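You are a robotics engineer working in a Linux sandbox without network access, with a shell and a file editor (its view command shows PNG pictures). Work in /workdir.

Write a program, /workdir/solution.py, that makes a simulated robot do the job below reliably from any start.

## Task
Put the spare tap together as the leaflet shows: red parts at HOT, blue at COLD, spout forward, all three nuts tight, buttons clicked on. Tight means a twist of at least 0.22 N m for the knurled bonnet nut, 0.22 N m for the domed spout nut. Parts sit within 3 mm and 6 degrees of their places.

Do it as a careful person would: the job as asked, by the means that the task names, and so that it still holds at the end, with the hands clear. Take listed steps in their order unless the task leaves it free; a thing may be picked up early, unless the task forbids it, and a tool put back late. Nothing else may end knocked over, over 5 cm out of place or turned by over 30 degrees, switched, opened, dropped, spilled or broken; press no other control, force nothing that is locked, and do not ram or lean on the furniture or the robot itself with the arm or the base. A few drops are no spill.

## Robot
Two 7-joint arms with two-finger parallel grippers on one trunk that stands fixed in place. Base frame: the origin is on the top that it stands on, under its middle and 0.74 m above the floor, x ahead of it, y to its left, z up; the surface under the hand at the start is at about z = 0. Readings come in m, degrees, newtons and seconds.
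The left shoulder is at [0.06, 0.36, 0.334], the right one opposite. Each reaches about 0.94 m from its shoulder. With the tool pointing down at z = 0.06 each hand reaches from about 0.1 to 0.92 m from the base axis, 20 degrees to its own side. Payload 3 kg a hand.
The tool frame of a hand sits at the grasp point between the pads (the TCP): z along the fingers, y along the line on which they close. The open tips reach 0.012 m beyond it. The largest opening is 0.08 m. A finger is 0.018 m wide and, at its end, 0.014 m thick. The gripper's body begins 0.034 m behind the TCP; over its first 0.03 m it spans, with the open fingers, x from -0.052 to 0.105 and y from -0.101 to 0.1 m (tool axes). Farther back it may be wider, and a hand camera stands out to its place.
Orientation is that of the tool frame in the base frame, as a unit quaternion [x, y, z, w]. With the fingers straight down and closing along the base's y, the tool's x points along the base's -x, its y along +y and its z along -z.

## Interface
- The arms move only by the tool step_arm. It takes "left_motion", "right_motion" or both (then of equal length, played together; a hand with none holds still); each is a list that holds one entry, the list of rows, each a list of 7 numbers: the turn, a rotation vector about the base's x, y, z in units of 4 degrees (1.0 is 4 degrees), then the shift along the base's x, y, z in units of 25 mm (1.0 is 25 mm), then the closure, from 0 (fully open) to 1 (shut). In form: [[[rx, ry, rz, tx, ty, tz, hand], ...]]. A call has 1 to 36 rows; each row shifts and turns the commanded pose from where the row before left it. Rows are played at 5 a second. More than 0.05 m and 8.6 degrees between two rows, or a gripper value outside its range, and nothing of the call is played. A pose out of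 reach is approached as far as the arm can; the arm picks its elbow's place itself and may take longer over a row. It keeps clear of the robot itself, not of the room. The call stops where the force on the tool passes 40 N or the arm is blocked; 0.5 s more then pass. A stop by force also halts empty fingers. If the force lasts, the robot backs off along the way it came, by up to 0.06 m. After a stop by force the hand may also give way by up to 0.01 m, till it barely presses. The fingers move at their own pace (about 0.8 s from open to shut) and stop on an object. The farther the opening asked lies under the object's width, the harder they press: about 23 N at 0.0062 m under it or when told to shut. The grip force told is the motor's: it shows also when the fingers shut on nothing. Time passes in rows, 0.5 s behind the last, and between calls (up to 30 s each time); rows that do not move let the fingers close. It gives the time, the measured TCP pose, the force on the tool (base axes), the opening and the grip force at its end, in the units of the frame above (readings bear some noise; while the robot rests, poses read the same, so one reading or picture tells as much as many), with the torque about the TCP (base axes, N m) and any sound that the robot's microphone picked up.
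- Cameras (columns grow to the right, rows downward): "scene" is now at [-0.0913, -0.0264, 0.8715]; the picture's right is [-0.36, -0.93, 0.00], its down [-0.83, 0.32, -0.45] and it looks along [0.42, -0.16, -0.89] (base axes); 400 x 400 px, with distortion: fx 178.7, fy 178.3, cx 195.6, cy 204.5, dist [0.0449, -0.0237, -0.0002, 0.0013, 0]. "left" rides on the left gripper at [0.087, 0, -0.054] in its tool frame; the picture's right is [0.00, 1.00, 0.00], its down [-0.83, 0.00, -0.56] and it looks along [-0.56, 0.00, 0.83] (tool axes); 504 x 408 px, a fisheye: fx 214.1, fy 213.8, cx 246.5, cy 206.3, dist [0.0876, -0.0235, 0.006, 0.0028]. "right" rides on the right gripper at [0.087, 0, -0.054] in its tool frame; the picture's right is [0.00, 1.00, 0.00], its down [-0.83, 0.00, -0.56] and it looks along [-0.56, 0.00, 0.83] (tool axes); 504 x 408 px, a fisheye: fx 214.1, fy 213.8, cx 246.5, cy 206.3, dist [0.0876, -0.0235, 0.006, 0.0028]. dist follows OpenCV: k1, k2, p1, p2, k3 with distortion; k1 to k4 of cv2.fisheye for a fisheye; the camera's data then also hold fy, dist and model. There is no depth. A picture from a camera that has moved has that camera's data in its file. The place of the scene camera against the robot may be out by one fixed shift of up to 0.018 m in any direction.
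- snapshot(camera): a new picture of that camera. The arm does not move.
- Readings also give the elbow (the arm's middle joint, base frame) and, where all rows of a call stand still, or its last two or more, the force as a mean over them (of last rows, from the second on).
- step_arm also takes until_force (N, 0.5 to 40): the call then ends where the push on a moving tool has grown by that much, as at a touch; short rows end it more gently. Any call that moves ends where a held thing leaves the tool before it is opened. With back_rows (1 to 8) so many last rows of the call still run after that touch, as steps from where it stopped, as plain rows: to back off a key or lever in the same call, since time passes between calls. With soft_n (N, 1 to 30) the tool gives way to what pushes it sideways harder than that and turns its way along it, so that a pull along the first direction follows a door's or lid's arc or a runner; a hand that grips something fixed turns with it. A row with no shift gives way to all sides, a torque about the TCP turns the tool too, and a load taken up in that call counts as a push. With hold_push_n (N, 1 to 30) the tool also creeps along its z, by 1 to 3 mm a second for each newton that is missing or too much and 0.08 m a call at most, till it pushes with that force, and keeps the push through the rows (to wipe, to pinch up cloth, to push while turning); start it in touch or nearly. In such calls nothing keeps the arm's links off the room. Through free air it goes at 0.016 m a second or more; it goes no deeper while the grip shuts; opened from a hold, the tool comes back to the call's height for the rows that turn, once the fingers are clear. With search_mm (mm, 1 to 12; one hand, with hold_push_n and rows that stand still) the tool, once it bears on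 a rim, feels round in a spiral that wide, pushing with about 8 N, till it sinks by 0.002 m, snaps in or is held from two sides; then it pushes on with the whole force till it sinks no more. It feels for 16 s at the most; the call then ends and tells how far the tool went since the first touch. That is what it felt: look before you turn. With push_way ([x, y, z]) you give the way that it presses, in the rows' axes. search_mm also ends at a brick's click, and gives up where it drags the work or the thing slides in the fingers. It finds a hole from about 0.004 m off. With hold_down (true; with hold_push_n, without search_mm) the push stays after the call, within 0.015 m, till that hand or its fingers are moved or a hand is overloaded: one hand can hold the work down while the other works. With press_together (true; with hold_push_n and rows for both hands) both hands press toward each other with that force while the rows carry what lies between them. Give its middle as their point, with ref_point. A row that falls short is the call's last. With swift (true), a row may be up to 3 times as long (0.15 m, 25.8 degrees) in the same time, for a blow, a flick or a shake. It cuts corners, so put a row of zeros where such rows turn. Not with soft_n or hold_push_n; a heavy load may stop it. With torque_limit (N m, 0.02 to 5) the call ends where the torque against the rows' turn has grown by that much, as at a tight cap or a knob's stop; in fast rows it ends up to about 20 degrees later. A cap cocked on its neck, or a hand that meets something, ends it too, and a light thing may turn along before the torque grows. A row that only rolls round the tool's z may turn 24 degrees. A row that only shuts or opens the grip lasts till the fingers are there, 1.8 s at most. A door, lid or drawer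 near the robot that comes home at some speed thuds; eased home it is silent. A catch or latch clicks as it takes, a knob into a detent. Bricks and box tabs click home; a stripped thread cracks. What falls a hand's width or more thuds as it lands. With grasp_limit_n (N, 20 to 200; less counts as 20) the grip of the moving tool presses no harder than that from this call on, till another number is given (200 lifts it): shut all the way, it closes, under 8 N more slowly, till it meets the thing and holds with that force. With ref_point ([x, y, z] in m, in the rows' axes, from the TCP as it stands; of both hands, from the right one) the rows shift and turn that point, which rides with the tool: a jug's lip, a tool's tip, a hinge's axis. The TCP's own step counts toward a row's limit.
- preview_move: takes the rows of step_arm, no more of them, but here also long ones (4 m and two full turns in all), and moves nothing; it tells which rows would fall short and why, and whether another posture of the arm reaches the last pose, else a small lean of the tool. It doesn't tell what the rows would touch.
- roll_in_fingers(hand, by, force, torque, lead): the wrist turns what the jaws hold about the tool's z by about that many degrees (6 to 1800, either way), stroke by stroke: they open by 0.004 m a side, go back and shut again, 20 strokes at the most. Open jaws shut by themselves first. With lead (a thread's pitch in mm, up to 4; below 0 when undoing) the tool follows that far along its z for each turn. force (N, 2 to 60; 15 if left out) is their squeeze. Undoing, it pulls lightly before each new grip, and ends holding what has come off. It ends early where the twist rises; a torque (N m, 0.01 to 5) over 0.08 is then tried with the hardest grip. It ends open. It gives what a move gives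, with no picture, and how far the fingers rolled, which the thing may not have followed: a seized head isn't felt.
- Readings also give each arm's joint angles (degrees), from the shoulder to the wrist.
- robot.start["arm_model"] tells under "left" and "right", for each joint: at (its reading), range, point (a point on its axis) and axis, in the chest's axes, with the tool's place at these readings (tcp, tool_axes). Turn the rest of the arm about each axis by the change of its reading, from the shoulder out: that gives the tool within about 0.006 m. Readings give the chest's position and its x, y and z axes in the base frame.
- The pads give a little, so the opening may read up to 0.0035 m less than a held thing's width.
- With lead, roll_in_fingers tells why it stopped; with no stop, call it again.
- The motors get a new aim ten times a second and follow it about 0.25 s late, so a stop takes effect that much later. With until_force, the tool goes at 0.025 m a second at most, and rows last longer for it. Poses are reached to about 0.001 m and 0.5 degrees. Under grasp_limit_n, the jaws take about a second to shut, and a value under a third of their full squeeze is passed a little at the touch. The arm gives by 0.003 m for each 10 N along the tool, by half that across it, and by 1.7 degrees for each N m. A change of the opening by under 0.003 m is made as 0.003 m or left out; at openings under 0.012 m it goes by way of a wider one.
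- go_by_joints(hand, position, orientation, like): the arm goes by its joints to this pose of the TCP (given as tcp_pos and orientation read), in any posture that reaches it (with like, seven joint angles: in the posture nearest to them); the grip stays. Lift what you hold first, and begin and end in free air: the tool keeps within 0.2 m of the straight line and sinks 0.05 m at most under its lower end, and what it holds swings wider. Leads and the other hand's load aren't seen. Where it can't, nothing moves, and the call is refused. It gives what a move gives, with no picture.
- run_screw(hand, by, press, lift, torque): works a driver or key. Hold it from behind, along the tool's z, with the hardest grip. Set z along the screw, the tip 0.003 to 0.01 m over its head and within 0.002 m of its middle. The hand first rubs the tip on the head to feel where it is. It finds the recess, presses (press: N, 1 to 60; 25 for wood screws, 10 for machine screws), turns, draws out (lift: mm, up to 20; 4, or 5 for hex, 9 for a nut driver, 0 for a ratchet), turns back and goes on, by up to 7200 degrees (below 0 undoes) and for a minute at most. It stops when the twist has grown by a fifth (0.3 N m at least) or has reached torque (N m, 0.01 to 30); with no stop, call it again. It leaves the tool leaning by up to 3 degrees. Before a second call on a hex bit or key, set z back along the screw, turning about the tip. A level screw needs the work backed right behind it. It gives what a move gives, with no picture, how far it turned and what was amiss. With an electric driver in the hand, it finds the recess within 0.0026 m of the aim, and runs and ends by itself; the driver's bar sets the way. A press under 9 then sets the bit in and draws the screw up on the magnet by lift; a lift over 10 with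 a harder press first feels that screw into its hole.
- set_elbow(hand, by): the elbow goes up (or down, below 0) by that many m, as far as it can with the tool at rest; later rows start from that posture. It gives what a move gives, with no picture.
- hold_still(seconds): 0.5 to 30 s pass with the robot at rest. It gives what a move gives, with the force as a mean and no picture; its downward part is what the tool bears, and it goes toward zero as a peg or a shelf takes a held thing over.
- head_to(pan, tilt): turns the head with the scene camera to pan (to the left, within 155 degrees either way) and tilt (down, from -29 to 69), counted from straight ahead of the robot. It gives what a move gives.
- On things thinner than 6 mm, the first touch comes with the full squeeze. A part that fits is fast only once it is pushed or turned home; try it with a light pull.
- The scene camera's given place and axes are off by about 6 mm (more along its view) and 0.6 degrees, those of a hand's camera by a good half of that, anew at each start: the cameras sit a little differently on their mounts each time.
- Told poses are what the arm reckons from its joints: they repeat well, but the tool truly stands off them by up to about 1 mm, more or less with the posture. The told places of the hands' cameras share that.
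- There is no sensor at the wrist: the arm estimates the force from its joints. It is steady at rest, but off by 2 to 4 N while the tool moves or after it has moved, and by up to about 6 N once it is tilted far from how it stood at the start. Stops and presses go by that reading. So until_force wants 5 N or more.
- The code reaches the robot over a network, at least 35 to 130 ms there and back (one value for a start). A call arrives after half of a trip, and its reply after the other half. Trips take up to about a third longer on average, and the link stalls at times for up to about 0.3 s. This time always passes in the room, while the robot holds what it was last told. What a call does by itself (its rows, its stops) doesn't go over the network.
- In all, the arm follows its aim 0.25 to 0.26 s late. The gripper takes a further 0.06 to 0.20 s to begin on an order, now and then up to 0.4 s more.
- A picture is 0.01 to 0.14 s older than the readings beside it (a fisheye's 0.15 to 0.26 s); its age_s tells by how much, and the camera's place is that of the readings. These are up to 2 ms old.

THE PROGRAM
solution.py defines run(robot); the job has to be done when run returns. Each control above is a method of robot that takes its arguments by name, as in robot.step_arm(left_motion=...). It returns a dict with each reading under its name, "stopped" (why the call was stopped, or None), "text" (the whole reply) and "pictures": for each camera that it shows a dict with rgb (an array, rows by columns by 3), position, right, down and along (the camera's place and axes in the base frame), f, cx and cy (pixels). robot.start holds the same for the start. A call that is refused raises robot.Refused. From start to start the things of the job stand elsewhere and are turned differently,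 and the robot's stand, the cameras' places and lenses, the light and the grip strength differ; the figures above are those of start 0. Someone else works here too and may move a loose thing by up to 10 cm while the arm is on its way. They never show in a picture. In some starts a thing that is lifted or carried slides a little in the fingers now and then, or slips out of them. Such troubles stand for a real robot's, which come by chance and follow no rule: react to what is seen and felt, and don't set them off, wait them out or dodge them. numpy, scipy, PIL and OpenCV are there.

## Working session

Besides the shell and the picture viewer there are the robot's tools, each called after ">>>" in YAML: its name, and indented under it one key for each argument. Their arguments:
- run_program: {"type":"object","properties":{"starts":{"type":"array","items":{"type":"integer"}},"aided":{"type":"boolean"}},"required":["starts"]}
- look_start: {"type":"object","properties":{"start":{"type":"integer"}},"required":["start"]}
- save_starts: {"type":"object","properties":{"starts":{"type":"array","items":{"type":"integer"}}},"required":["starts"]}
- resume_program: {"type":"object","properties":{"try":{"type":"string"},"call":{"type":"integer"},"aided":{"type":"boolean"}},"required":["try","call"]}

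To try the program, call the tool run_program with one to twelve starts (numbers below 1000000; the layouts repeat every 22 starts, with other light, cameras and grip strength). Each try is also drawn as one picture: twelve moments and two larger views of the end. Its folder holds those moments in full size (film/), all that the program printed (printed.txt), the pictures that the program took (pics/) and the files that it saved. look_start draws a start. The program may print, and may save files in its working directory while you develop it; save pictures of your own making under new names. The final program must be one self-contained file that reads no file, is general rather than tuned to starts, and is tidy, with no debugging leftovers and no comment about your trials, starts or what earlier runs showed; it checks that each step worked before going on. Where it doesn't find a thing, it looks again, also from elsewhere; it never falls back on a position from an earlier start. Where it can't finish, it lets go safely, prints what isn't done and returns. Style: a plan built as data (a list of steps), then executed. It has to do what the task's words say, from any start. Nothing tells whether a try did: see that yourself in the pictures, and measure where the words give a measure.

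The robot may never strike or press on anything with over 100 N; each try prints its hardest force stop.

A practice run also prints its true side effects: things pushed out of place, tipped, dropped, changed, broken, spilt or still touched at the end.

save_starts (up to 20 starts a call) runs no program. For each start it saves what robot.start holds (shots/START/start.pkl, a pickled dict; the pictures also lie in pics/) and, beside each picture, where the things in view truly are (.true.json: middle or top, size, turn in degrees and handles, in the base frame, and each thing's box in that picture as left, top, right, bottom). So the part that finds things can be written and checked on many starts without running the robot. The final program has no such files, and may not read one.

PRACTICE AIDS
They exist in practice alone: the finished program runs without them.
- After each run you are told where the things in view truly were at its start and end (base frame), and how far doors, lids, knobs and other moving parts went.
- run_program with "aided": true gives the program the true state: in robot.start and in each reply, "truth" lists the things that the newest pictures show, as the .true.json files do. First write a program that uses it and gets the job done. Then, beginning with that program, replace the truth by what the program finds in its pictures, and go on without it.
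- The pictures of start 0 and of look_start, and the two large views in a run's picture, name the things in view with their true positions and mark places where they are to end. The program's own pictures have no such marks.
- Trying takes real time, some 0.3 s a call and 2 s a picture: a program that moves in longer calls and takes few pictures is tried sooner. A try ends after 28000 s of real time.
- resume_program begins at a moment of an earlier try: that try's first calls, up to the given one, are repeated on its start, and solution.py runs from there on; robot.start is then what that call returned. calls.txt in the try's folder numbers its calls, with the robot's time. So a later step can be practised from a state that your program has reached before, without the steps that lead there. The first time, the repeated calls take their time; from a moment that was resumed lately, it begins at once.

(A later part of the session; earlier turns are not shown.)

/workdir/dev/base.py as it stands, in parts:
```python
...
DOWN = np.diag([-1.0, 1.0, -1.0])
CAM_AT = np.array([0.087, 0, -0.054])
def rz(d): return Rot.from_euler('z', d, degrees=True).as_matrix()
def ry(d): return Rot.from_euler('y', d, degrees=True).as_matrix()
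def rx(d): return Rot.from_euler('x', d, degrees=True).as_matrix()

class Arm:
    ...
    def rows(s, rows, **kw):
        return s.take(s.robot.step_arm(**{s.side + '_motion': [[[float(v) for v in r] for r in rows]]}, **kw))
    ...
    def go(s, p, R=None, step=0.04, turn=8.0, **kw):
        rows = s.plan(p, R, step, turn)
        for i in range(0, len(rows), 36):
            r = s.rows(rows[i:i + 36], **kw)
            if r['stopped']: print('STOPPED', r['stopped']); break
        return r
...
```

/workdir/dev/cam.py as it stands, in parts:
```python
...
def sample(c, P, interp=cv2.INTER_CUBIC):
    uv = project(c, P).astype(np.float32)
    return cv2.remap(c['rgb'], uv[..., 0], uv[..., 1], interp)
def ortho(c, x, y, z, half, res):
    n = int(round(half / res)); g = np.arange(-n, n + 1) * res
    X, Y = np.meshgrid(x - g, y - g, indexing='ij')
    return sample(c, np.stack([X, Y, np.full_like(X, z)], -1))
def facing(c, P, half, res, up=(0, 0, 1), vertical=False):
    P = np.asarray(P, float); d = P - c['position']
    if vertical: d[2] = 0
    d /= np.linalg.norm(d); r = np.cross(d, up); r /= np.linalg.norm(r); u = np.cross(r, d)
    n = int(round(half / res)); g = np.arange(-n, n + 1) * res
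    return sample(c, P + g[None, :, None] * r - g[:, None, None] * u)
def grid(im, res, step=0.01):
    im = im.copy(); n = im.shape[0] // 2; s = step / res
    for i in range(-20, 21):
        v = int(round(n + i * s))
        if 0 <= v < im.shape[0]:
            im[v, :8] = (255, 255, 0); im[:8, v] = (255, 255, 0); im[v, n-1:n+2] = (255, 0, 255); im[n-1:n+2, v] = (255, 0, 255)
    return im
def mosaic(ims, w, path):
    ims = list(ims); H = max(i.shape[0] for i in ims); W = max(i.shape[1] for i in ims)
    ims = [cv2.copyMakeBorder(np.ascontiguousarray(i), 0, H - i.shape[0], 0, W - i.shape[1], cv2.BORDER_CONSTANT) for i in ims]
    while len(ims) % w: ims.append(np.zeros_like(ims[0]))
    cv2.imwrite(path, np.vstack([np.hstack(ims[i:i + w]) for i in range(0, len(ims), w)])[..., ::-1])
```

```bash
cd /workdir; head -c 2500 runs/004_start1/printed.txt; python3 -c "
import sys; sys.path.insert(0,'dev')
from cam import *; import pickle
S=pickle.load(open('runs/004_start1/shots.pkl','rb'))
ims=[]
for nm,P in (('hot',[0.4405,-0.1,0.052]),('mid',[0.4405,-0.202,0.093]),('cold',[0.4403,-0.304,0.052])):
    ims.append(grid(ortho(S[nm+'0'],*P,0.025,0.000125),0.000125))
    ims.append(grid(ortho(S[nm+'1'],*P,0.025,0.000125),0.000125))
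    ims.append(grid(facing(S[nm+'2'],np.array(P)-[0,0,0.02],0.05,0.00025,vertical=True),0.00025))
mosaic(ims,3,'pics/a.png')
"
```

```text
{'name': 'cartridge holder', 'centre': [0.25, -0.07, 0.007], 'size': [0.16, 0.04, 0.013], 'yaw': -90.0, 'tilt': 0, 'foot_top_z': [0.0, 0.013]}
{'name': 'spout rest', 'centre': [0.382, -0.442, 0.023], 'size': [0.072, 0.226, 0.046], 'yaw': -94.0, 'tilt': 0, 'foot_top_z': [0.0, 0.046]}
[ 0.3514 -0.0485  0.2971] [119.3, -35.0, -66.8, 155.0, 26.1, 0.6, -70.7]
STOPPED stopped in row 7 (left hand): the force on the tool passed its limit at 40 N (the readings are from after the stop) (hand on the other arm); the commanded pose is now the measured one
cart opening 0.0 28.8 [ 0.3267 -0.1054  0.1469]
STOPPED stopped in row 2 (right hand): the force on the tool passed its limit at 40 N (the readings are from after the stop); the commanded pose is now the measured one
STOPPED stopped in row 2 (right hand): the force on the tool passed its limit at 40 N (the readings are from after the stop); the commanded pose is now the measured one
STOPPED stopped in row 7 (left hand): the force on the tool passed its limit at 40 N (the readings are from after the stop); the commanded pose is now the measured one
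div opening 0.0128 37.5 [ 0.3361 -0.2085  0.0283]
STOPPED stopped in row 5 (left hand): the force on the tool passed its limit at 43 N (the readings are from after the stop) (hand on the other arm); the commanded pose is now the measured one
STOPPED stopped in row 6 (left hand): the force on the tool passed its limit at 43 N (the readings are from after the stop) (hand on the other arm); the commanded pose is now the measured one
STOPPED stopped in row 5 (right hand): the force on the tool passed its limit at 40 N (the readings are from after the stop); the commanded pose is now the measured one
seat opening 0.0 29.0 [ 0.2763 -0.2214  0.1476]
STOPPED stopped in row 4 (left hand): the force on the tool passed its limit at 58 N (the readings are from after the stop) (hand on the other arm); the commanded pose is now the measured one
button opening 0.0166 37.4 [ 0.3171 -0.2562  0.0133]
STOPPED stopped in row 6 (left hand): the force on the tool passed its limit at 43 N (the readings are from after the stop) (hand on the other arm); the commanded pose is now the measured one
ring opening 0.0 26.5 [ 0.3017 -0.2631  0.146 ]
STOPPED stopped in row 5 (right hand): the force on the tool passed its limit at 40 N (the readings are from after the stop) (hand on the other arm); the commanded pose is now the measured one
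dome opening 0.0 20.3 [ 0.3259 -0.0808  0.1044]
STOPPED stopped in r
```

View /workdir/pics/a.png

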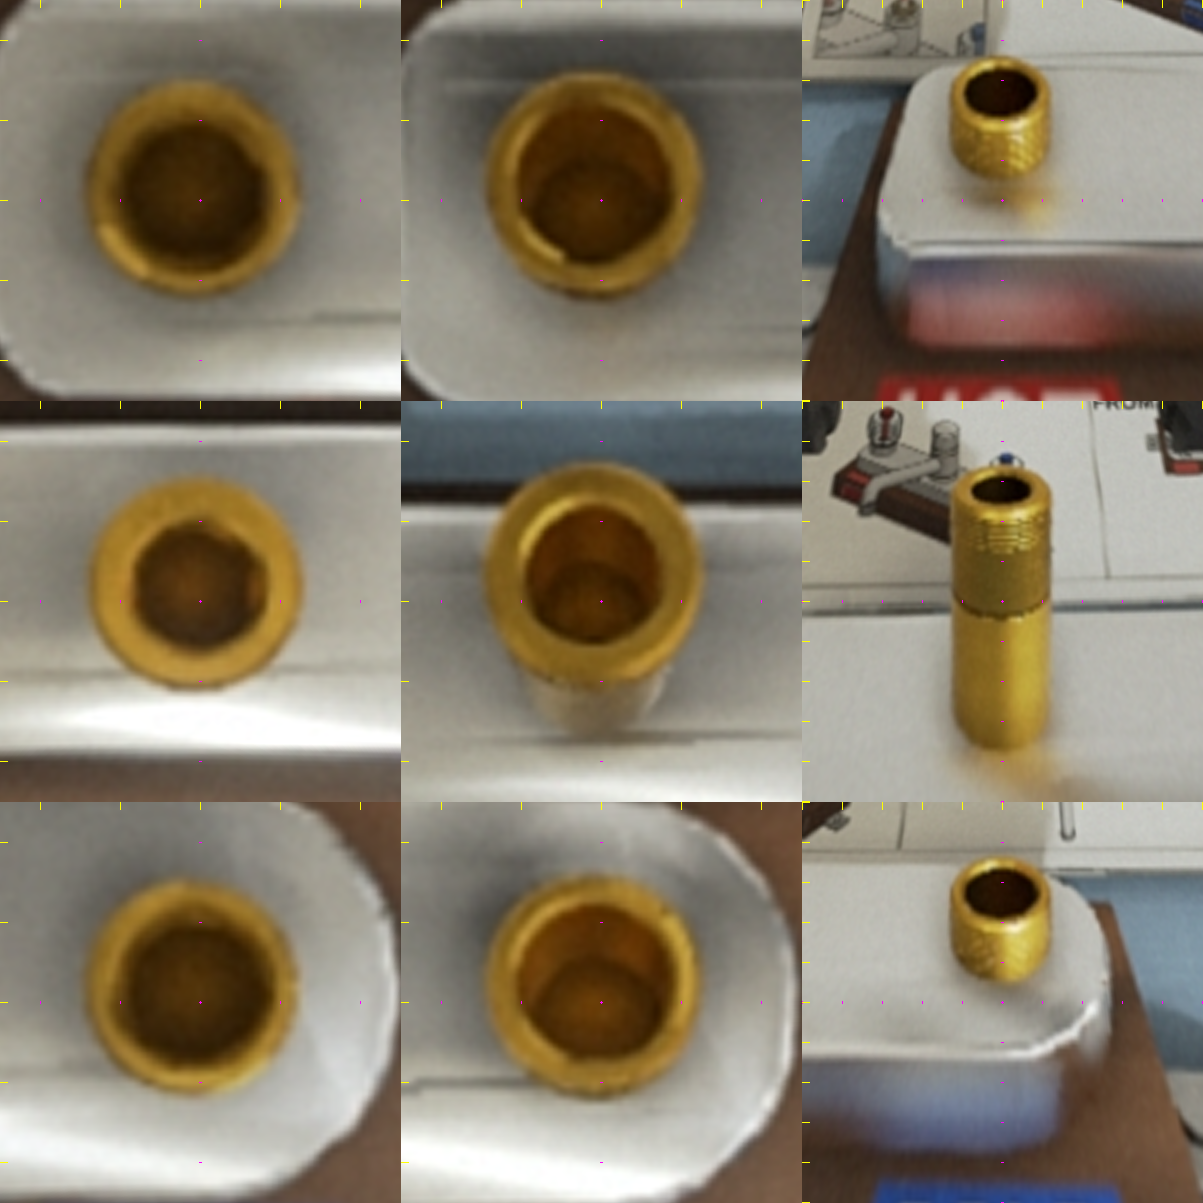

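```bash
cd /workdir; cat dev/base.py > solution.py; cat >> solution.py <<'EOF'

def run(robot):
    L, Rt = Arm(robot, 'left', robot.start), Arm(robot, 'right', robot.start)
    T = {}
    for t in robot.start['truth']: T.setdefault(t['name'], []).append(np.array(t['centre']))
    r = L.go([0.40, 0.50, 0.35])
    shots = {}
    def shot(name, A, c):
        r = robot.snapshot(camera=A.side)
        shots[name] = r['pictures'][A.side]; shots[name]['c'] = c
    def inspect(name, p, z, w):
        Rt.go([p[0], p[1], 0.16], DOWN)
        Rt.closure = 0
        R = ry(20) @ DOWN
        Rt.go(p * [1, 1, 2] + [0, 0, 0.115] - R @ CAM_AT, R); shot(name + '_top', Rt, p)
        Rt.go([p[0], p[1], 0.1], DOWN)
        Rt.closure = 1 - (w + 0.02) / 0.08
        Rt.go([p[0], p[1], z + 0.02], DOWN); shot(name + '_over', Rt, p)
        Rt.go([p[0], p[1], z], DOWN, step=0.01); shot(name + '_at', Rt, p)
        at = Rt.p.copy()
        Rt.closure = 1
        r = Rt.rows([[0] * 6 + [1]]); print(name, 'opening', Rt.opening, r['right_gripper_force'], Rt.p)
        Rt.go(Rt.p + [0, 0, 0.1]); shot(name + '_held', Rt, p + Rt.p - at); print(Rt.opening)
        Rt.go(at + [0, 0, 0.01], DOWN); Rt.go(at, DOWN, step=0.005)
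        Rt.closure = 1 - (w + 0.02) / 0.08
        Rt.rows([[0] * 6 + [Rt.closure]])
        Rt.go([p[0], p[1], 0.16], DOWN)
    Rt.go([0.35, -0.3, 0.25])
    inspect('cart', T['blue cartridge'][0], 0.055, 0.01)
    inspect('div', T['spray diverter'][0], 0.034, 0.01)
    inspect('seat', T['rubber valve seat'][1], 0.0135, 0.018)
    inspect('button', T['blue index button'][0], 0.0135, 0.018)
    inspect('ring', T['nylon bearing ring'][1], 0.0135, 0.038)
    inspect('dome', T['domed spout nut'][0], 0.018, 0.038)
    inspect('knob', T['acrylic knob'][1], 0.024, 0.046)
    inspect('nut', T['knurled bonnet nut'][0], 0.015, 0.035)
    p = T['swivel spout'][0]
    Rt.closure = 0
    for k, (dx, dy, yaw) in enumerate(((0, 0, 0), (0.05, 0.06, 0), (-0.05, -0.05, 0), (0.05, 0.06, 90), (0, 0, -60), (0, 0, -130))):
        Rt.go([p[0] + dx, p[1] + dy, 0.12], rz(yaw) @ DOWN); shot('spout%d' % k, Rt, p)
    pickle.dump(shots, open('shots.pkl', 'wb'))
EOF
```

```text
(no output)
```

>>> run_program:
  starts: [1]
  aided: true

```text
start 1: the program ran to its end; ended at 130 s after 134 calls; force stops 1, the hardest at 40 N; side effects: none; picture: runs/005_start1/film.png
truly, at the start (base frame, m): rubber valve seat middle [0.314, -0.313, 0.006], turned 6.0 degrees; red cartridge middle [0.44, 0.117, 0.03], turned 144.0 degrees; acrylic knob middle [0.212, 0.067, 0.016], turned -176.0 degrees; rubber valve seat middle [0.228, -0.234, 0.006], turned -4.0 degrees; blue cartridge middle [0.309, -0.07, 0.03], turned 24.0 degrees; acrylic knob middle [0.424, 0.013, 0.016], turned 65.0 degrees; spray diverter middle [0.337, -0.209, 0.017], turned -21.0 degrees; nylon bearing ring middle [0.122, -0.071, 0.004], turned 136.0 degrees; nylon bearing ring middle [0.255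, -0.283, 0.004], turned -2.0 degrees; swivel spout middle [0.379, -0.444, 0.025], turned -31.0 degrees; knurled bonnet nut middle [0.274, 0.067, 0.008], turned -108.0 degrees; red index button middle [0.36, -0.308, 0.005], turned -75.0 degrees; knurled bonnet nut middle [0.315, 0.167, 0.008], turned 53.0 degrees; blue index button middle [0.317, -0.256, 0.005], turned -40.0 degrees; domed spout nut middle [0.338, 0.003, 0.013], turned -110.0 degrees; tap leaflet middle [0.626, -0.21, 0.133], turned -89.0 degrees
truly, at the end (base frame, m): rubber valve seat middle [0.314, -0.313, 0.006], turned 6.0 degrees; red cartridge middle [0.44, 0.117, 0.03], turned 144.0 degrees; acrylic knob middle [0.212, 0.067, 0.016], turned -176.0 degrees; rubber valve seat middle [0.228, -0.234, 0.006], turned -4.0 degrees; blue cartridge middle [0.309, -0.071, 0.03], turned 24.0 degrees; acrylic knob middle [0.424, 0.013, 0.016], turned 65.0 degrees; spray diverter middle [0.337, -0.209, 0.017], turned -16.0 degrees; nylon bearing ring middle [0.122, -0.071, 0.004], turned 136.0 degrees; nylon bearing ring middle [0.255, -0.283, 0.004], turned -2.0 degrees; swivel spout middle [0.379, -0.444, 0.025], turned -31.0 degrees; knurled bonnet nut middle [0.275, 0.067, 0.008], turned -108.0 degrees; red index button middle [0.36, -0.308, 0.005], turned -75.0 degrees; knurled bonnet nut middle [0.315, 0.167, 0.008], turned 53.0 degrees; blue index button middle [0.317, -0.256, 0.005], turned -39.0 degrees; domed spout nut middle [0.339, 0.003, 0.013], turned -110.0 degrees; spout rest middle [0.382, -0.442, 0.023], turned -94.0 degrees
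cart opening 0.008 36.5 [ 0.3085 -0.0705  0.0555]
0.008
STOPPED stopped in row 3 (right hand): the force on the tool passed its limit at 40 N (the readings are from after the stop); the commanded pose is now the measured one
div opening 0.0067 36.6 [ 0.3378 -0.2094  0.0341]
0.007
seat opening 0.0 28.9 [ 0.2644 -0.2281  0.1078]
0.0
button opening 0.0166 36.7 [ 0.3165 -0.2564  0.0133]
0.0166
ring opening 0.0 29.3 [ 0.2887 -0.275   0.1071]
0.0
dome opening 0.0368 37.4 [0.3381 0.0024 0.0179]
0.0368
knob opening 0.0451 36.3 [0.424  0.0128 0.0245]
0.0451
nut opening 0.0333 36.9 [0.2737 0.067  0.0147]
0.0333
```

```bash
cd /workdir; python3 -c "
import sys; sys.path.insert(0,'dev')
from cam import *; import pickle
S=pickle.load(open('runs/005_start1/shots.pkl','rb'))
ims=[]
for nm,h in (('cart',.04),('div',.025),('seat',.025),('button',.02),('ring',.03),('dome',.03),('knob',.035),('nut',.03)):
    res=h/120
    c=S[nm+'_top']['c']
    ims.append(grid(ortho(S[nm+'_top'],c[0],c[1],2*c[2],h,res),res))
    for k in ('_over','_at','_held'):
        ims.append(grid(facing(S[nm+k],S[nm+k]['c'],h,res,vertical=False),res))
mosaic(ims,8,'pics/a.png')
mosaic([S['spout%d'%k]['rgb'][::-1,::-1] for k in range(6)],3,'pics/b.png')
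"
```

```text
(no output)
```

View /workdir/pics/a.png

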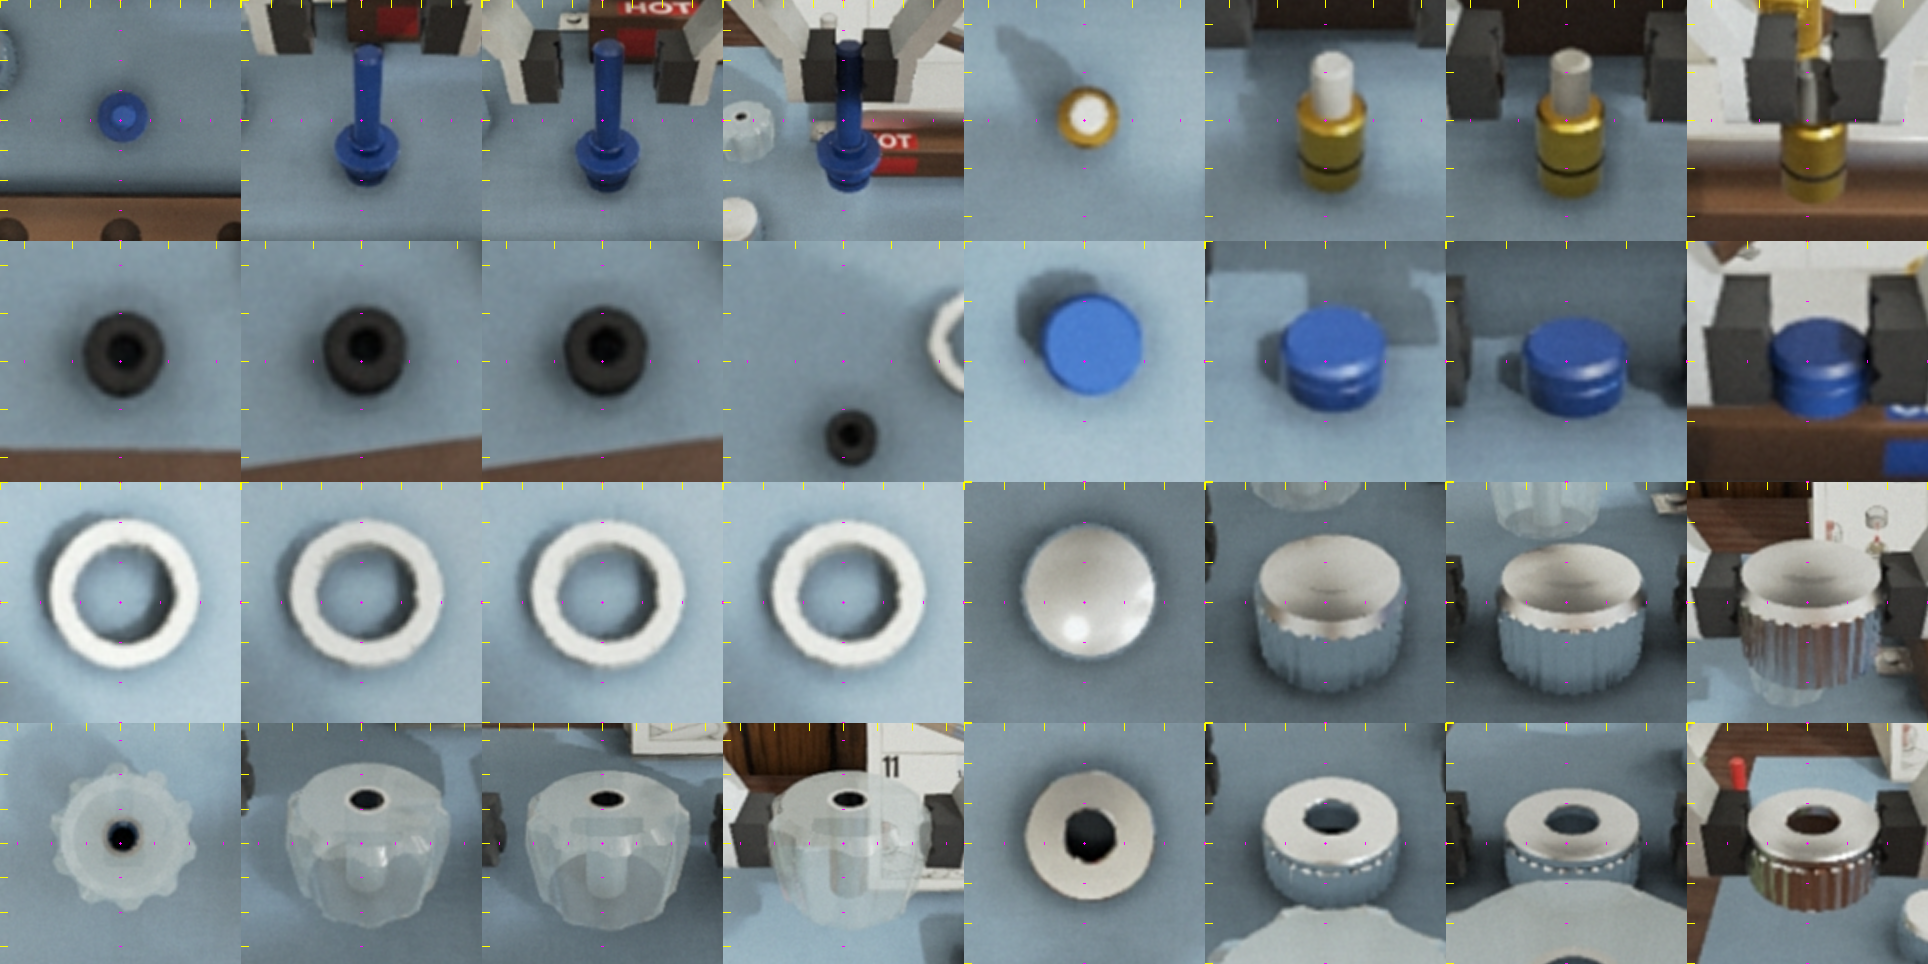

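View /workdir/pics/b.png

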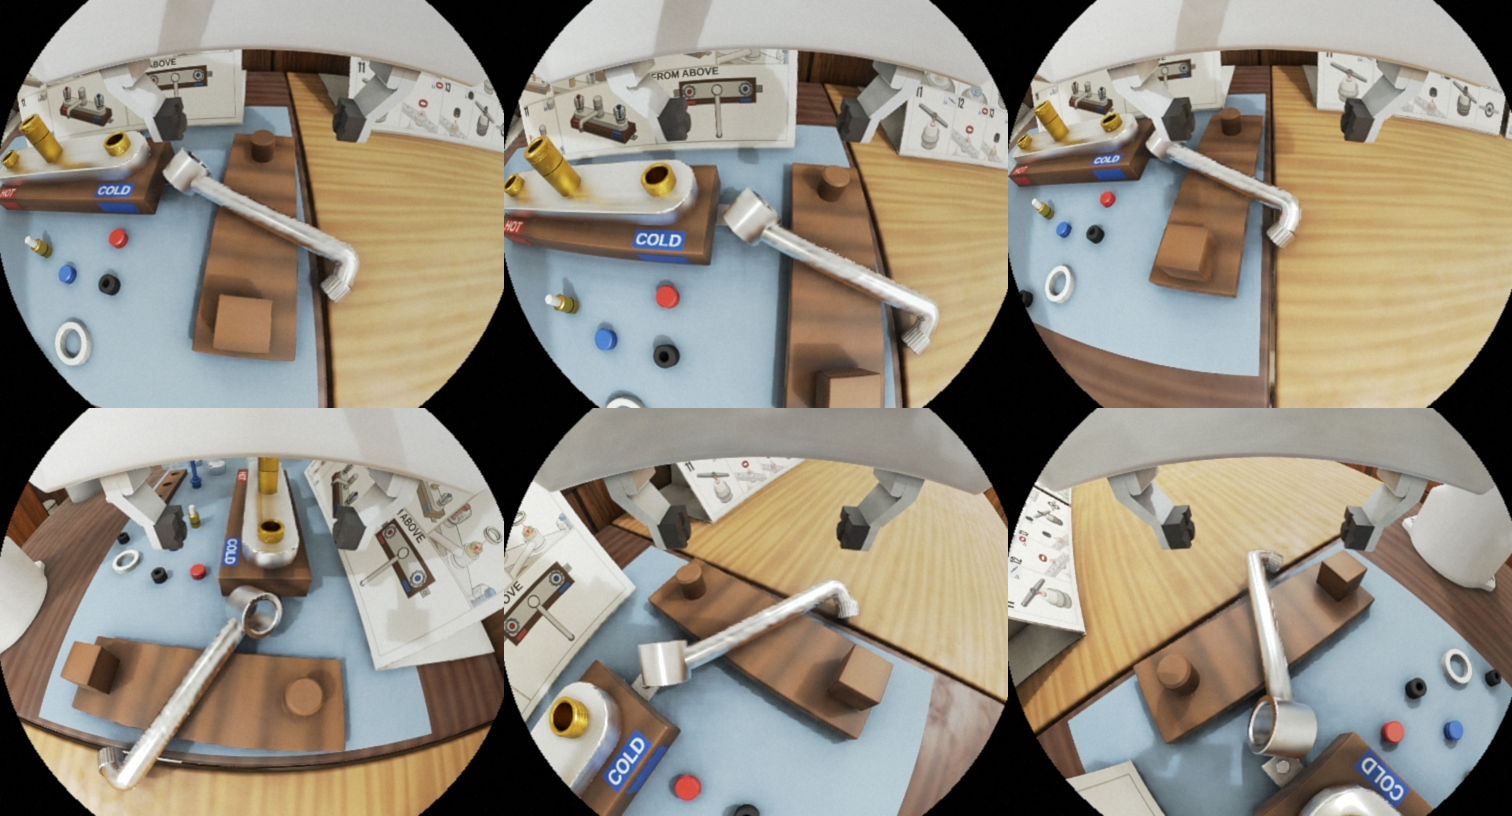

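```bash
cd /workdir; python3 -c "
import json,pickle,numpy as np
import collections
A=collections.defaultdict(list)
for s in range(20):
    D={}
    for c in ('scene','left','right'):
        for x in json.load(open(f'shots/{s}/pics/000_{c}.true.json'))['things']:
            D[(x['name'],tuple(x['centre']))]=x
    d=pickle.load(open(f'shots/{s}/start.pkl','rb'))
    o=[]
    for x in D.values():
        A[x['name']].append(x['centre']+[x['tilt']])
        if x['name'] in('swivel spout',): o.append((x['centre'],x['yaw'],x['tilt'],x['foot_top_z']))
        if x['name'] in('spout rest','tap leaflet','cartridge holder'): o.append((x['name'][:9],x['centre'][:2],x['yaw']))
    P=np.array([x['centre'][:2]+[x['size'][0]/2] for x in D.values() if x['size'][1]<0.05])
    G=np.linalg.norm(P[:,None,:2]-P[None,:,:2],axis=2)-P[:,None,2]-P[None,:,2]+np.eye(len(P))
    print(s,len(P),round(G.min(),3),o, np.round(d['arm_model']['right']['point'][0],3)[:2].tolist())
for k,v in A.items(): v=np.array(v); print(k,len(v),v.min(0),v.max(0))
"
python3 -c "
import sys; sys.path.insert(0,'dev')
from cam import *; import pickle
ims=[];
for s in range(20):
    d=pickle.load(open(f'shots/{s}/start.pkl','rb'))
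    T=[x for x in json.load(open(f'shots/{s}/pics/000_right.true.json'))['things'] if x['name']=='swivel spout']
    c=T[0]['centre']
    im=ortho(d['pictures']['right'],c[0],c[1],0.025,0.14,0.001); cv2.putText(im,str(s),(5,20),0,0.7,(255,0,0),2); ims.append(im)
mosaic(ims,5,'pics/a.png')
"
```

```text
0 14 0.021 [([0.271, -0.47, 0.026], 159.0, 16, [-0.032, 0.084]), ('spout res', [0.324, -0.441], -95.0)] [0.06, -0.36]
1 14 0.022 [([0.379, -0.444, 0.025], -31.0, 61, [-0.023, 0.074]), ('tap leafl', [0.626, -0.21], -89.0)] [0.06, -0.36]
2 14 0.032 [([0.276, -0.472, 0.026], 175.0, 13, [-0.031, 0.084]), ('tap leafl', [0.604, -0.191], -95.0)] [0.06, -0.36]
3 14 0.025 [([0.32, -0.458, 0.033], 43.0, 17, [-0.03, 0.097]), ('tap leafl', [0.625, -0.207], -89.0)] [0.06, -0.36]
4 13 0.026 [([0.318, -0.424, 0.045], -114.0, 5, [0.0, 0.09]), ('tap leafl', [0.613, -0.174], -89.0), ('spout res', [0.334, -0.389], -81.0)] [0.06, -0.36]
5 13 0.03 [([0.256, -0.348, 0.029], 179.0, 14, [-0.03, 0.088]), ('tap leafl', [0.565, -0.152], -94.0)] [0.06, -0.36]
6 13 0.028 [([0.326, -0.43, 0.026], -180.0, 14, [-0.031, 0.083]), ('tap leafl', [0.629, -0.15], -90.0), ('spout res', [0.344, -0.395], -89.0)] [0.06, -0.36]
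7 14 0.017 [([0.253, -0.364, 0.03], 48.0, 5, [-0.014, 0.075]), ('tap leafl', [0.609, -0.153], -93.0)] [0.06, -0.36]
8 14 0.038 [([0.346, -0.378, 0.025], -152.0, 61, [-0.023, 0.074]), ('tap leafl', [0.633, -0.103], -90.0)] [0.06, -0.36]
9 14 0.022 [([0.316, -0.44, 0.052], -98.0, 0, [0.016, 0.088]), ('tap leafl', [0.563, -0.219], -90.0)] [0.06, -0.36]
10 14 0.041 [([0.344, -0.345, 0.016], -97.0, 108, [-0.013, 0.045]), ('tap leafl', [0.632, -0.236], -89.0)] [0.06, -0.36]
11 14 0.035 [([0.243, -0.549, 0.016], 96.0, 168, [-0.041, 0.072]), ('tap leafl', [0.6, -0.396], -87.0)] [0.06, -0.36]
12 13 0.026 [([0.37, -0.397, 0.032], -67.0, 11, [-0.016, 0.079]), ('tap leafl', [0.629, -0.2], -90.0)] [0.06, -0.36]
13 13 0.027 [([0.233, -0.406, 0.027], -9.0, 13, [-0.031, 0.084]), ('tap leafl', [0.625, -0.187], -90.0), ('spout res', [0.288, -0.432], -92.0)] [0.06, -0.36]
14 14 0.038 [([0.318, -0.575, 0.033], -34.0, 17, [-0.03, 0.097]), ('spout res', [0.371, -0.528], -87.0)] [0.06, -0.36]
15 13 0.037 [([0.274, -0.421, 0.033], -2.0, 17, [-0.03, 0.097]), ('tap leafl', [0.56, -0.161], -85.0)] [0.06, -0.36]
16 13 0.032 [([0.388, -0.324, 0.036], 131.0, 14, [-0.024, 0.096]), ('tap leafl', [0.579, -0.15], -90.0)] [0.06, -0.36]
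17 13 0.034 [([0.278, -0.357, 0.032], -29.0, 18, [-0.017, 0.081]), ('tap leafl', [0.564, -0.156], -87.0)] [0.06, -0.36]
18 14 0.021 [([0.324, -0.376, 0.024], 84.0, 11, [-0.03, 0.078]), ('tap leafl', [0.629, -0.2], -90.0)] [0.06, -0.36]
19 14 0.029 [([0.3, -0.524, 0.03], 124.0, 5, [-0.014, 0.075]), ('tap leafl', [0.611, -0.248], -93.0)] [0.06, -0.36]
rubber valve seat 36 [ 0.14  -0.436  0.006  0.   ] [0.623 0.26  0.006 4.   ]
red cartridge 17 [ 0.103 -0.297  0.03   0.   ] [0.533 0.242 0.03  0.   ]
acrylic knob 40 [ 0.06  -0.374  0.016  0.   ] [0.608 0.224 0.016 0.   ]
blue cartridge 20 [ 0.057 -0.28   0.03   0.   ] [0.441 0.246 0.03  0.   ]
spray diverter 18 [ 0.143 -0.343  0.017  0.   ] [0.49  0.12  0.017 0.   ]
nylon bearing ring 40 [ 0.06  -0.512  0.004  0.   ] [ 0.364 -0.039  0.004  0.   ]
swivel spout 20 [ 0.233 -0.575  0.016  0.   ] [ 3.88e-01 -3.24e-01  5.20e-02  1.68e+02]
knurled bonnet nut 40 [ 0.059 -0.146  0.008  0.   ] [0.447 0.249 0.008 0.   ]
red index button 19 [ 0.237 -0.496  0.005  0.   ] [ 0.392 -0.143  0.005  0.   ]
blue index button 19 [ 0.204 -0.554  0.005  0.   ] [ 0.379 -0.155  0.005  0.   ]
domed spout nut 20 [ 0.295 -0.123  0.013  0.   ] [0.576 0.168 0.013 0.   ]
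spout rest 5 [ 0.288 -0.528  0.023  0.   ] [ 0.371 -0.389  0.023  0.   ]
tap leaflet 18 [ 0.56  -0.396  0.133  0.   ] [ 0.633 -0.103  0.133  0.   ]
can opener leaflet 5 [0.579 0.39  0.133 0.   ] [0.629 0.44  0.133 0.   ]
micro switch block 2 [0.385 0.27  0.012 0.   ] [0.435 0.32  0.012 0.   ]
blue cooling fan 1 [0.385 0.4   0.006 0.   ] [0.385 0.4   0.006 0.   ]
```

View /workdir/pics/a.png

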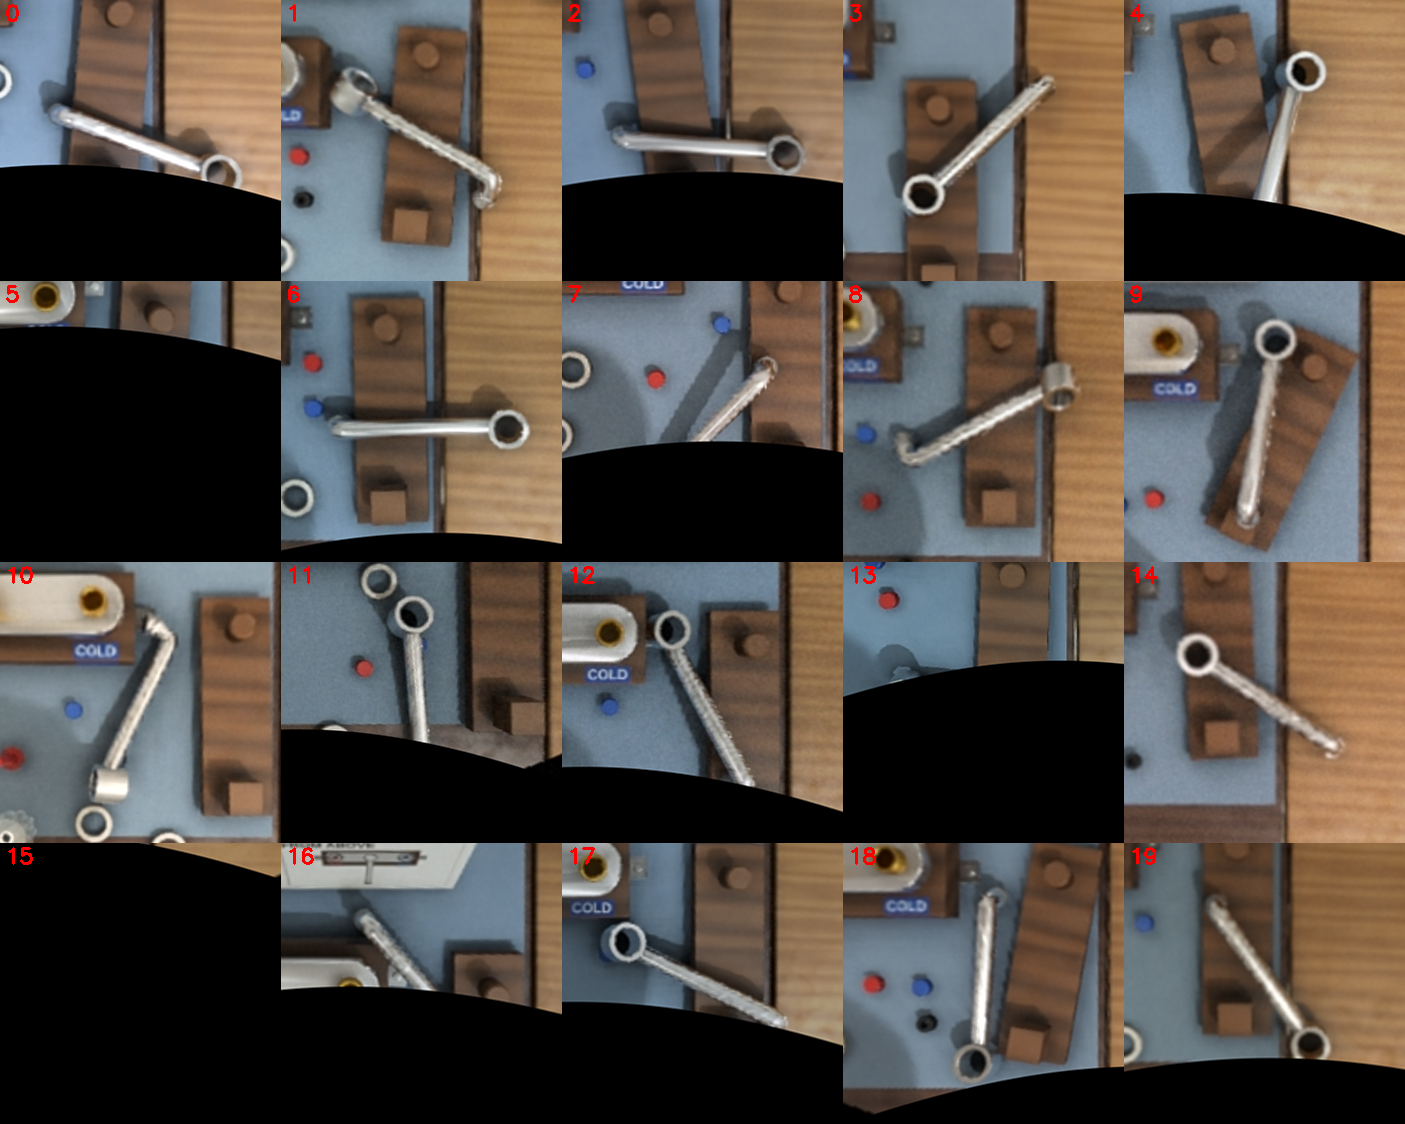

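```bash
cd /workdir; cat dev/base.py > solution.py; cat >> solution.py <<'EOF'

def run(robot):
    L, Rt = Arm(robot, 'left', robot.start), Arm(robot, 'right', robot.start)
    L.go([0.40, 0.30, 0.35])
    shots = {}
    R = rz(-90) @ ry(-56) @ DOWN
    L.go(np.array([0.40, 0.10, 0.30]) - R @ CAM_AT, R)
    print(L.p, L.q)
    Rt.go([0.40, -0.25, 0.25], DOWN)
    def shot(name, A):
        r = robot.snapshot(camera=A.side)
        shots[name] = r['pictures'][A.side]; shots[name]['p'] = Rt.p; shots[name]['R'] = Rt.R; shots[name]['rep'] = {k: v for k, v in r.items() if k != 'pictures'}
    shot('front', L)
    Rt.go([0.40, -0.25, 0.25], rz(90) @ DOWN); shot('y90', L); print(Rt.q)
    Rt.closure = 1
    Rt.go([0.40, -0.25, 0.25], rz(-90) @ DOWN); shot('ym90', L); print(Rt.q)
    Rt.go([0.40, -0.25, 0.25], DOWN)
    Rt.closure = 0.5
    Rt.go([0.40, -0.2, 0.3], rx(90) @ DOWN); shot('under', L); print(Rt.q, Rt.p)
    Rt.go([0.40, -0.25, 0.3], DOWN)
    # base and post
    L.go([0.40, 0.30, 0.35], DOWN)
    R = rz(150) @ DOWN
    Rt.go([0.3, -0.1, 0.2], rz(100) @ DOWN); shot('post1', Rt); print(Rt.q, Rt.p)
    Rt.go([0.3, -0.1, 0.2], R); shot('post2', Rt); print(Rt.q, Rt.p)
    Rt.go([0.3, 0.1, 0.2], R); shot('post3', Rt); print(Rt.q, Rt.p)
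    Rt.go([0.4, -0.3, 0.3], DOWN)
    L.go([0.3, 0.0, 0.2], rz(-120) @ DOWN); shot('post4', L); print(L.q, L.p)
    r = robot.preview_move(right_motion=[[[0, 0, 0, -7, 0, -11, 0]]]); print(r)
    pickle.dump(shots, open('shots.pkl', 'wb'))
EOF
```

```text
(no output)
```

>>> run_program:
  starts: [1]

```text
start 1: the program ran to its end; ended at 44 s after 23 calls; force stops 0; side effects: none; picture: runs/006_start1/film.png
truly, at the start (base frame, m): rubber valve seat middle [0.314, -0.313, 0.006], turned 6.0 degrees; red cartridge middle [0.44, 0.117, 0.03], turned 144.0 degrees; acrylic knob middle [0.212, 0.067, 0.016], turned -176.0 degrees; rubber valve seat middle [0.228, -0.234, 0.006], turned -4.0 degrees; blue cartridge middle [0.309, -0.07, 0.03], turned 24.0 degrees; acrylic knob middle [0.424, 0.013, 0.016], turned 65.0 degrees; spray diverter middle [0.337, -0.209, 0.017], turned -21.0 degrees; nylon bearing ring middle [0.122, -0.071, 0.004], turned 136.0 degrees; nylon bearing ring middle [0.255, -0.283, 0.004], turned -2.0 degrees; swivel spout middle [0.379, -0.444, 0.025], turned -31.0 degrees; knurled bonnet nut middle [0.274, 0.067, 0.008], turned -108.0 degrees; red index button middle [0.36, -0.308, 0.005], turned -75.0 degrees; knurled bonnet nut middle [0.315, 0.167, 0.008], turned 53.0 degrees; blue index button middle [0.317, -0.256, 0.005], turned -40.0 degrees; domed spout nut middle [0.338, 0.003, 0.013], turned -110.0 degrees; tap leaflet middle [0.626, -0.21, 0.133], turned -89.0 degrees
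truly, at the end (base frame, m): rubber valve seat middle [0.314, -0.313, 0.006], turned 6.0 degrees; red cartridge middle [0.44, 0.117, 0.03], turned 144.0 degrees; acrylic knob middle [0.212, 0.067, 0.016], turned -176.0 degrees; rubber valve seat middle [0.228, -0.234, 0.006], turned -4.0 degrees; blue cartridge middle [0.309, -0.07, 0.03], turned 24.0 degrees; acrylic knob middle [0.424, 0.013, 0.016], turned 65.0 degrees; spray diverter middle [0.337, -0.209, 0.017], turned -21.0 degrees; nylon bearing ring middle [0.122, -0.071, 0.004], turned 136.0 degrees; nylon bearing ring middle [0.255, -0.283, 0.004], turned -2.0 degrees; swivel spout middle [0.379, -0.444, 0.025], turned -31.0 degrees; knurled bonnet nut middle [0.274, 0.067, 0.008], turned -108.0 degrees; red index button middle [0.36, -0.308, 0.005], turned -75.0 degrees; knurled bonnet nut middle [0.315, 0.167, 0.008], turned 53.0 degrees; blue index button middle [0.317, -0.256, 0.005], turned -40.0 degrees; domed spout nut middle [0.338, 0.003, 0.013], turned -110.0 degrees; cartridge holder middle [0.25, -0.07, 0.007], turned -90.0 degrees
[0.4009 0.0058 0.341 ] [104.7, -43.7, -63.3, 154.2, 22.9, 10.6, -75.7]
[12.2, -27.2, 6.1, 159.1, 3.8, 48.0, -74.9]
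[-21.1, -34.6, 40.8, 158.0, 27.8, 52.8, 87.0]
[13.4, -10.8, -22.3, 158.4, 80.6, 90.9, -58.3] [ 0.4009 -0.2006  0.3006]
[29.2, -22.0, 20.5, 162.6, 12.0, 38.9, -61.2] [ 0.2993 -0.0991  0.2004]
[37.7, -21.1, 10.7, 162.6, 6.4, 38.6, -107.2] [ 0.2996 -0.0997  0.2001]
[41.9, 6.5, 20.6, 132.3, -3.2, 42.0, -85.4] [0.2997 0.1002 0.1996]
[57.7, -6.9, -1.4, 148.8, 0.0, 38.0, -63.9] [ 0.3004 -0.0013  0.1996]
{'stopped': None, 'text': 'right hand would fall short: row 1 (row 1: joint 4 at its end (1 is at the shoulder); short by 0.16 m and 0.0 degrees; no clear posture reaches the last pose from here; it does with the tool turned by [-21.0, 21.0, 0.0] degrees about the base axes)', 'right hand would fall short': 'row 1 (row 1: joint 4 at its end (1 is at the shoulder); short by 0.16 m and 0.0 degrees; no clear posture reaches the last pose from here; it does with the tool turned by [-21.0, 21.0, 0.0] degrees about the base axes)', 'pictures': {}}
```

```bash
cd /workdir; python3 -c "
import sys; sys.path.insert(0,'dev')
from cam import *; import pickle
S=pickle.load(open('runs/006_start1/shots.pkl','rb'))
ims=[]
for k in ('front','y90','ym90'):
    c=S[k]; res=0.0007
    n=250; g=np.arange(-n,n+1)*res
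    P=c['p']+[0,0,0.1]+g[None,:,None]*np.array([-1,0,0])-g[:,None,None]*np.array([0,0,1])
    ims.append(grid(sample(c,P),res,0.02))
c=S['under'];P=c['p']+[0,-0.04,0]+g[None,:,None]*np.array([-1,0,0])-g[:,None,None]*np.array([0,0,1])
ims.append(grid(sample(c,P),res,0.02))
ims+= [S[k]['rgb'][::-1,::-1] for k in ('post2','post4')]
mosaic(ims,3,'pics/a.png')
"
```

```text
(no output)
```

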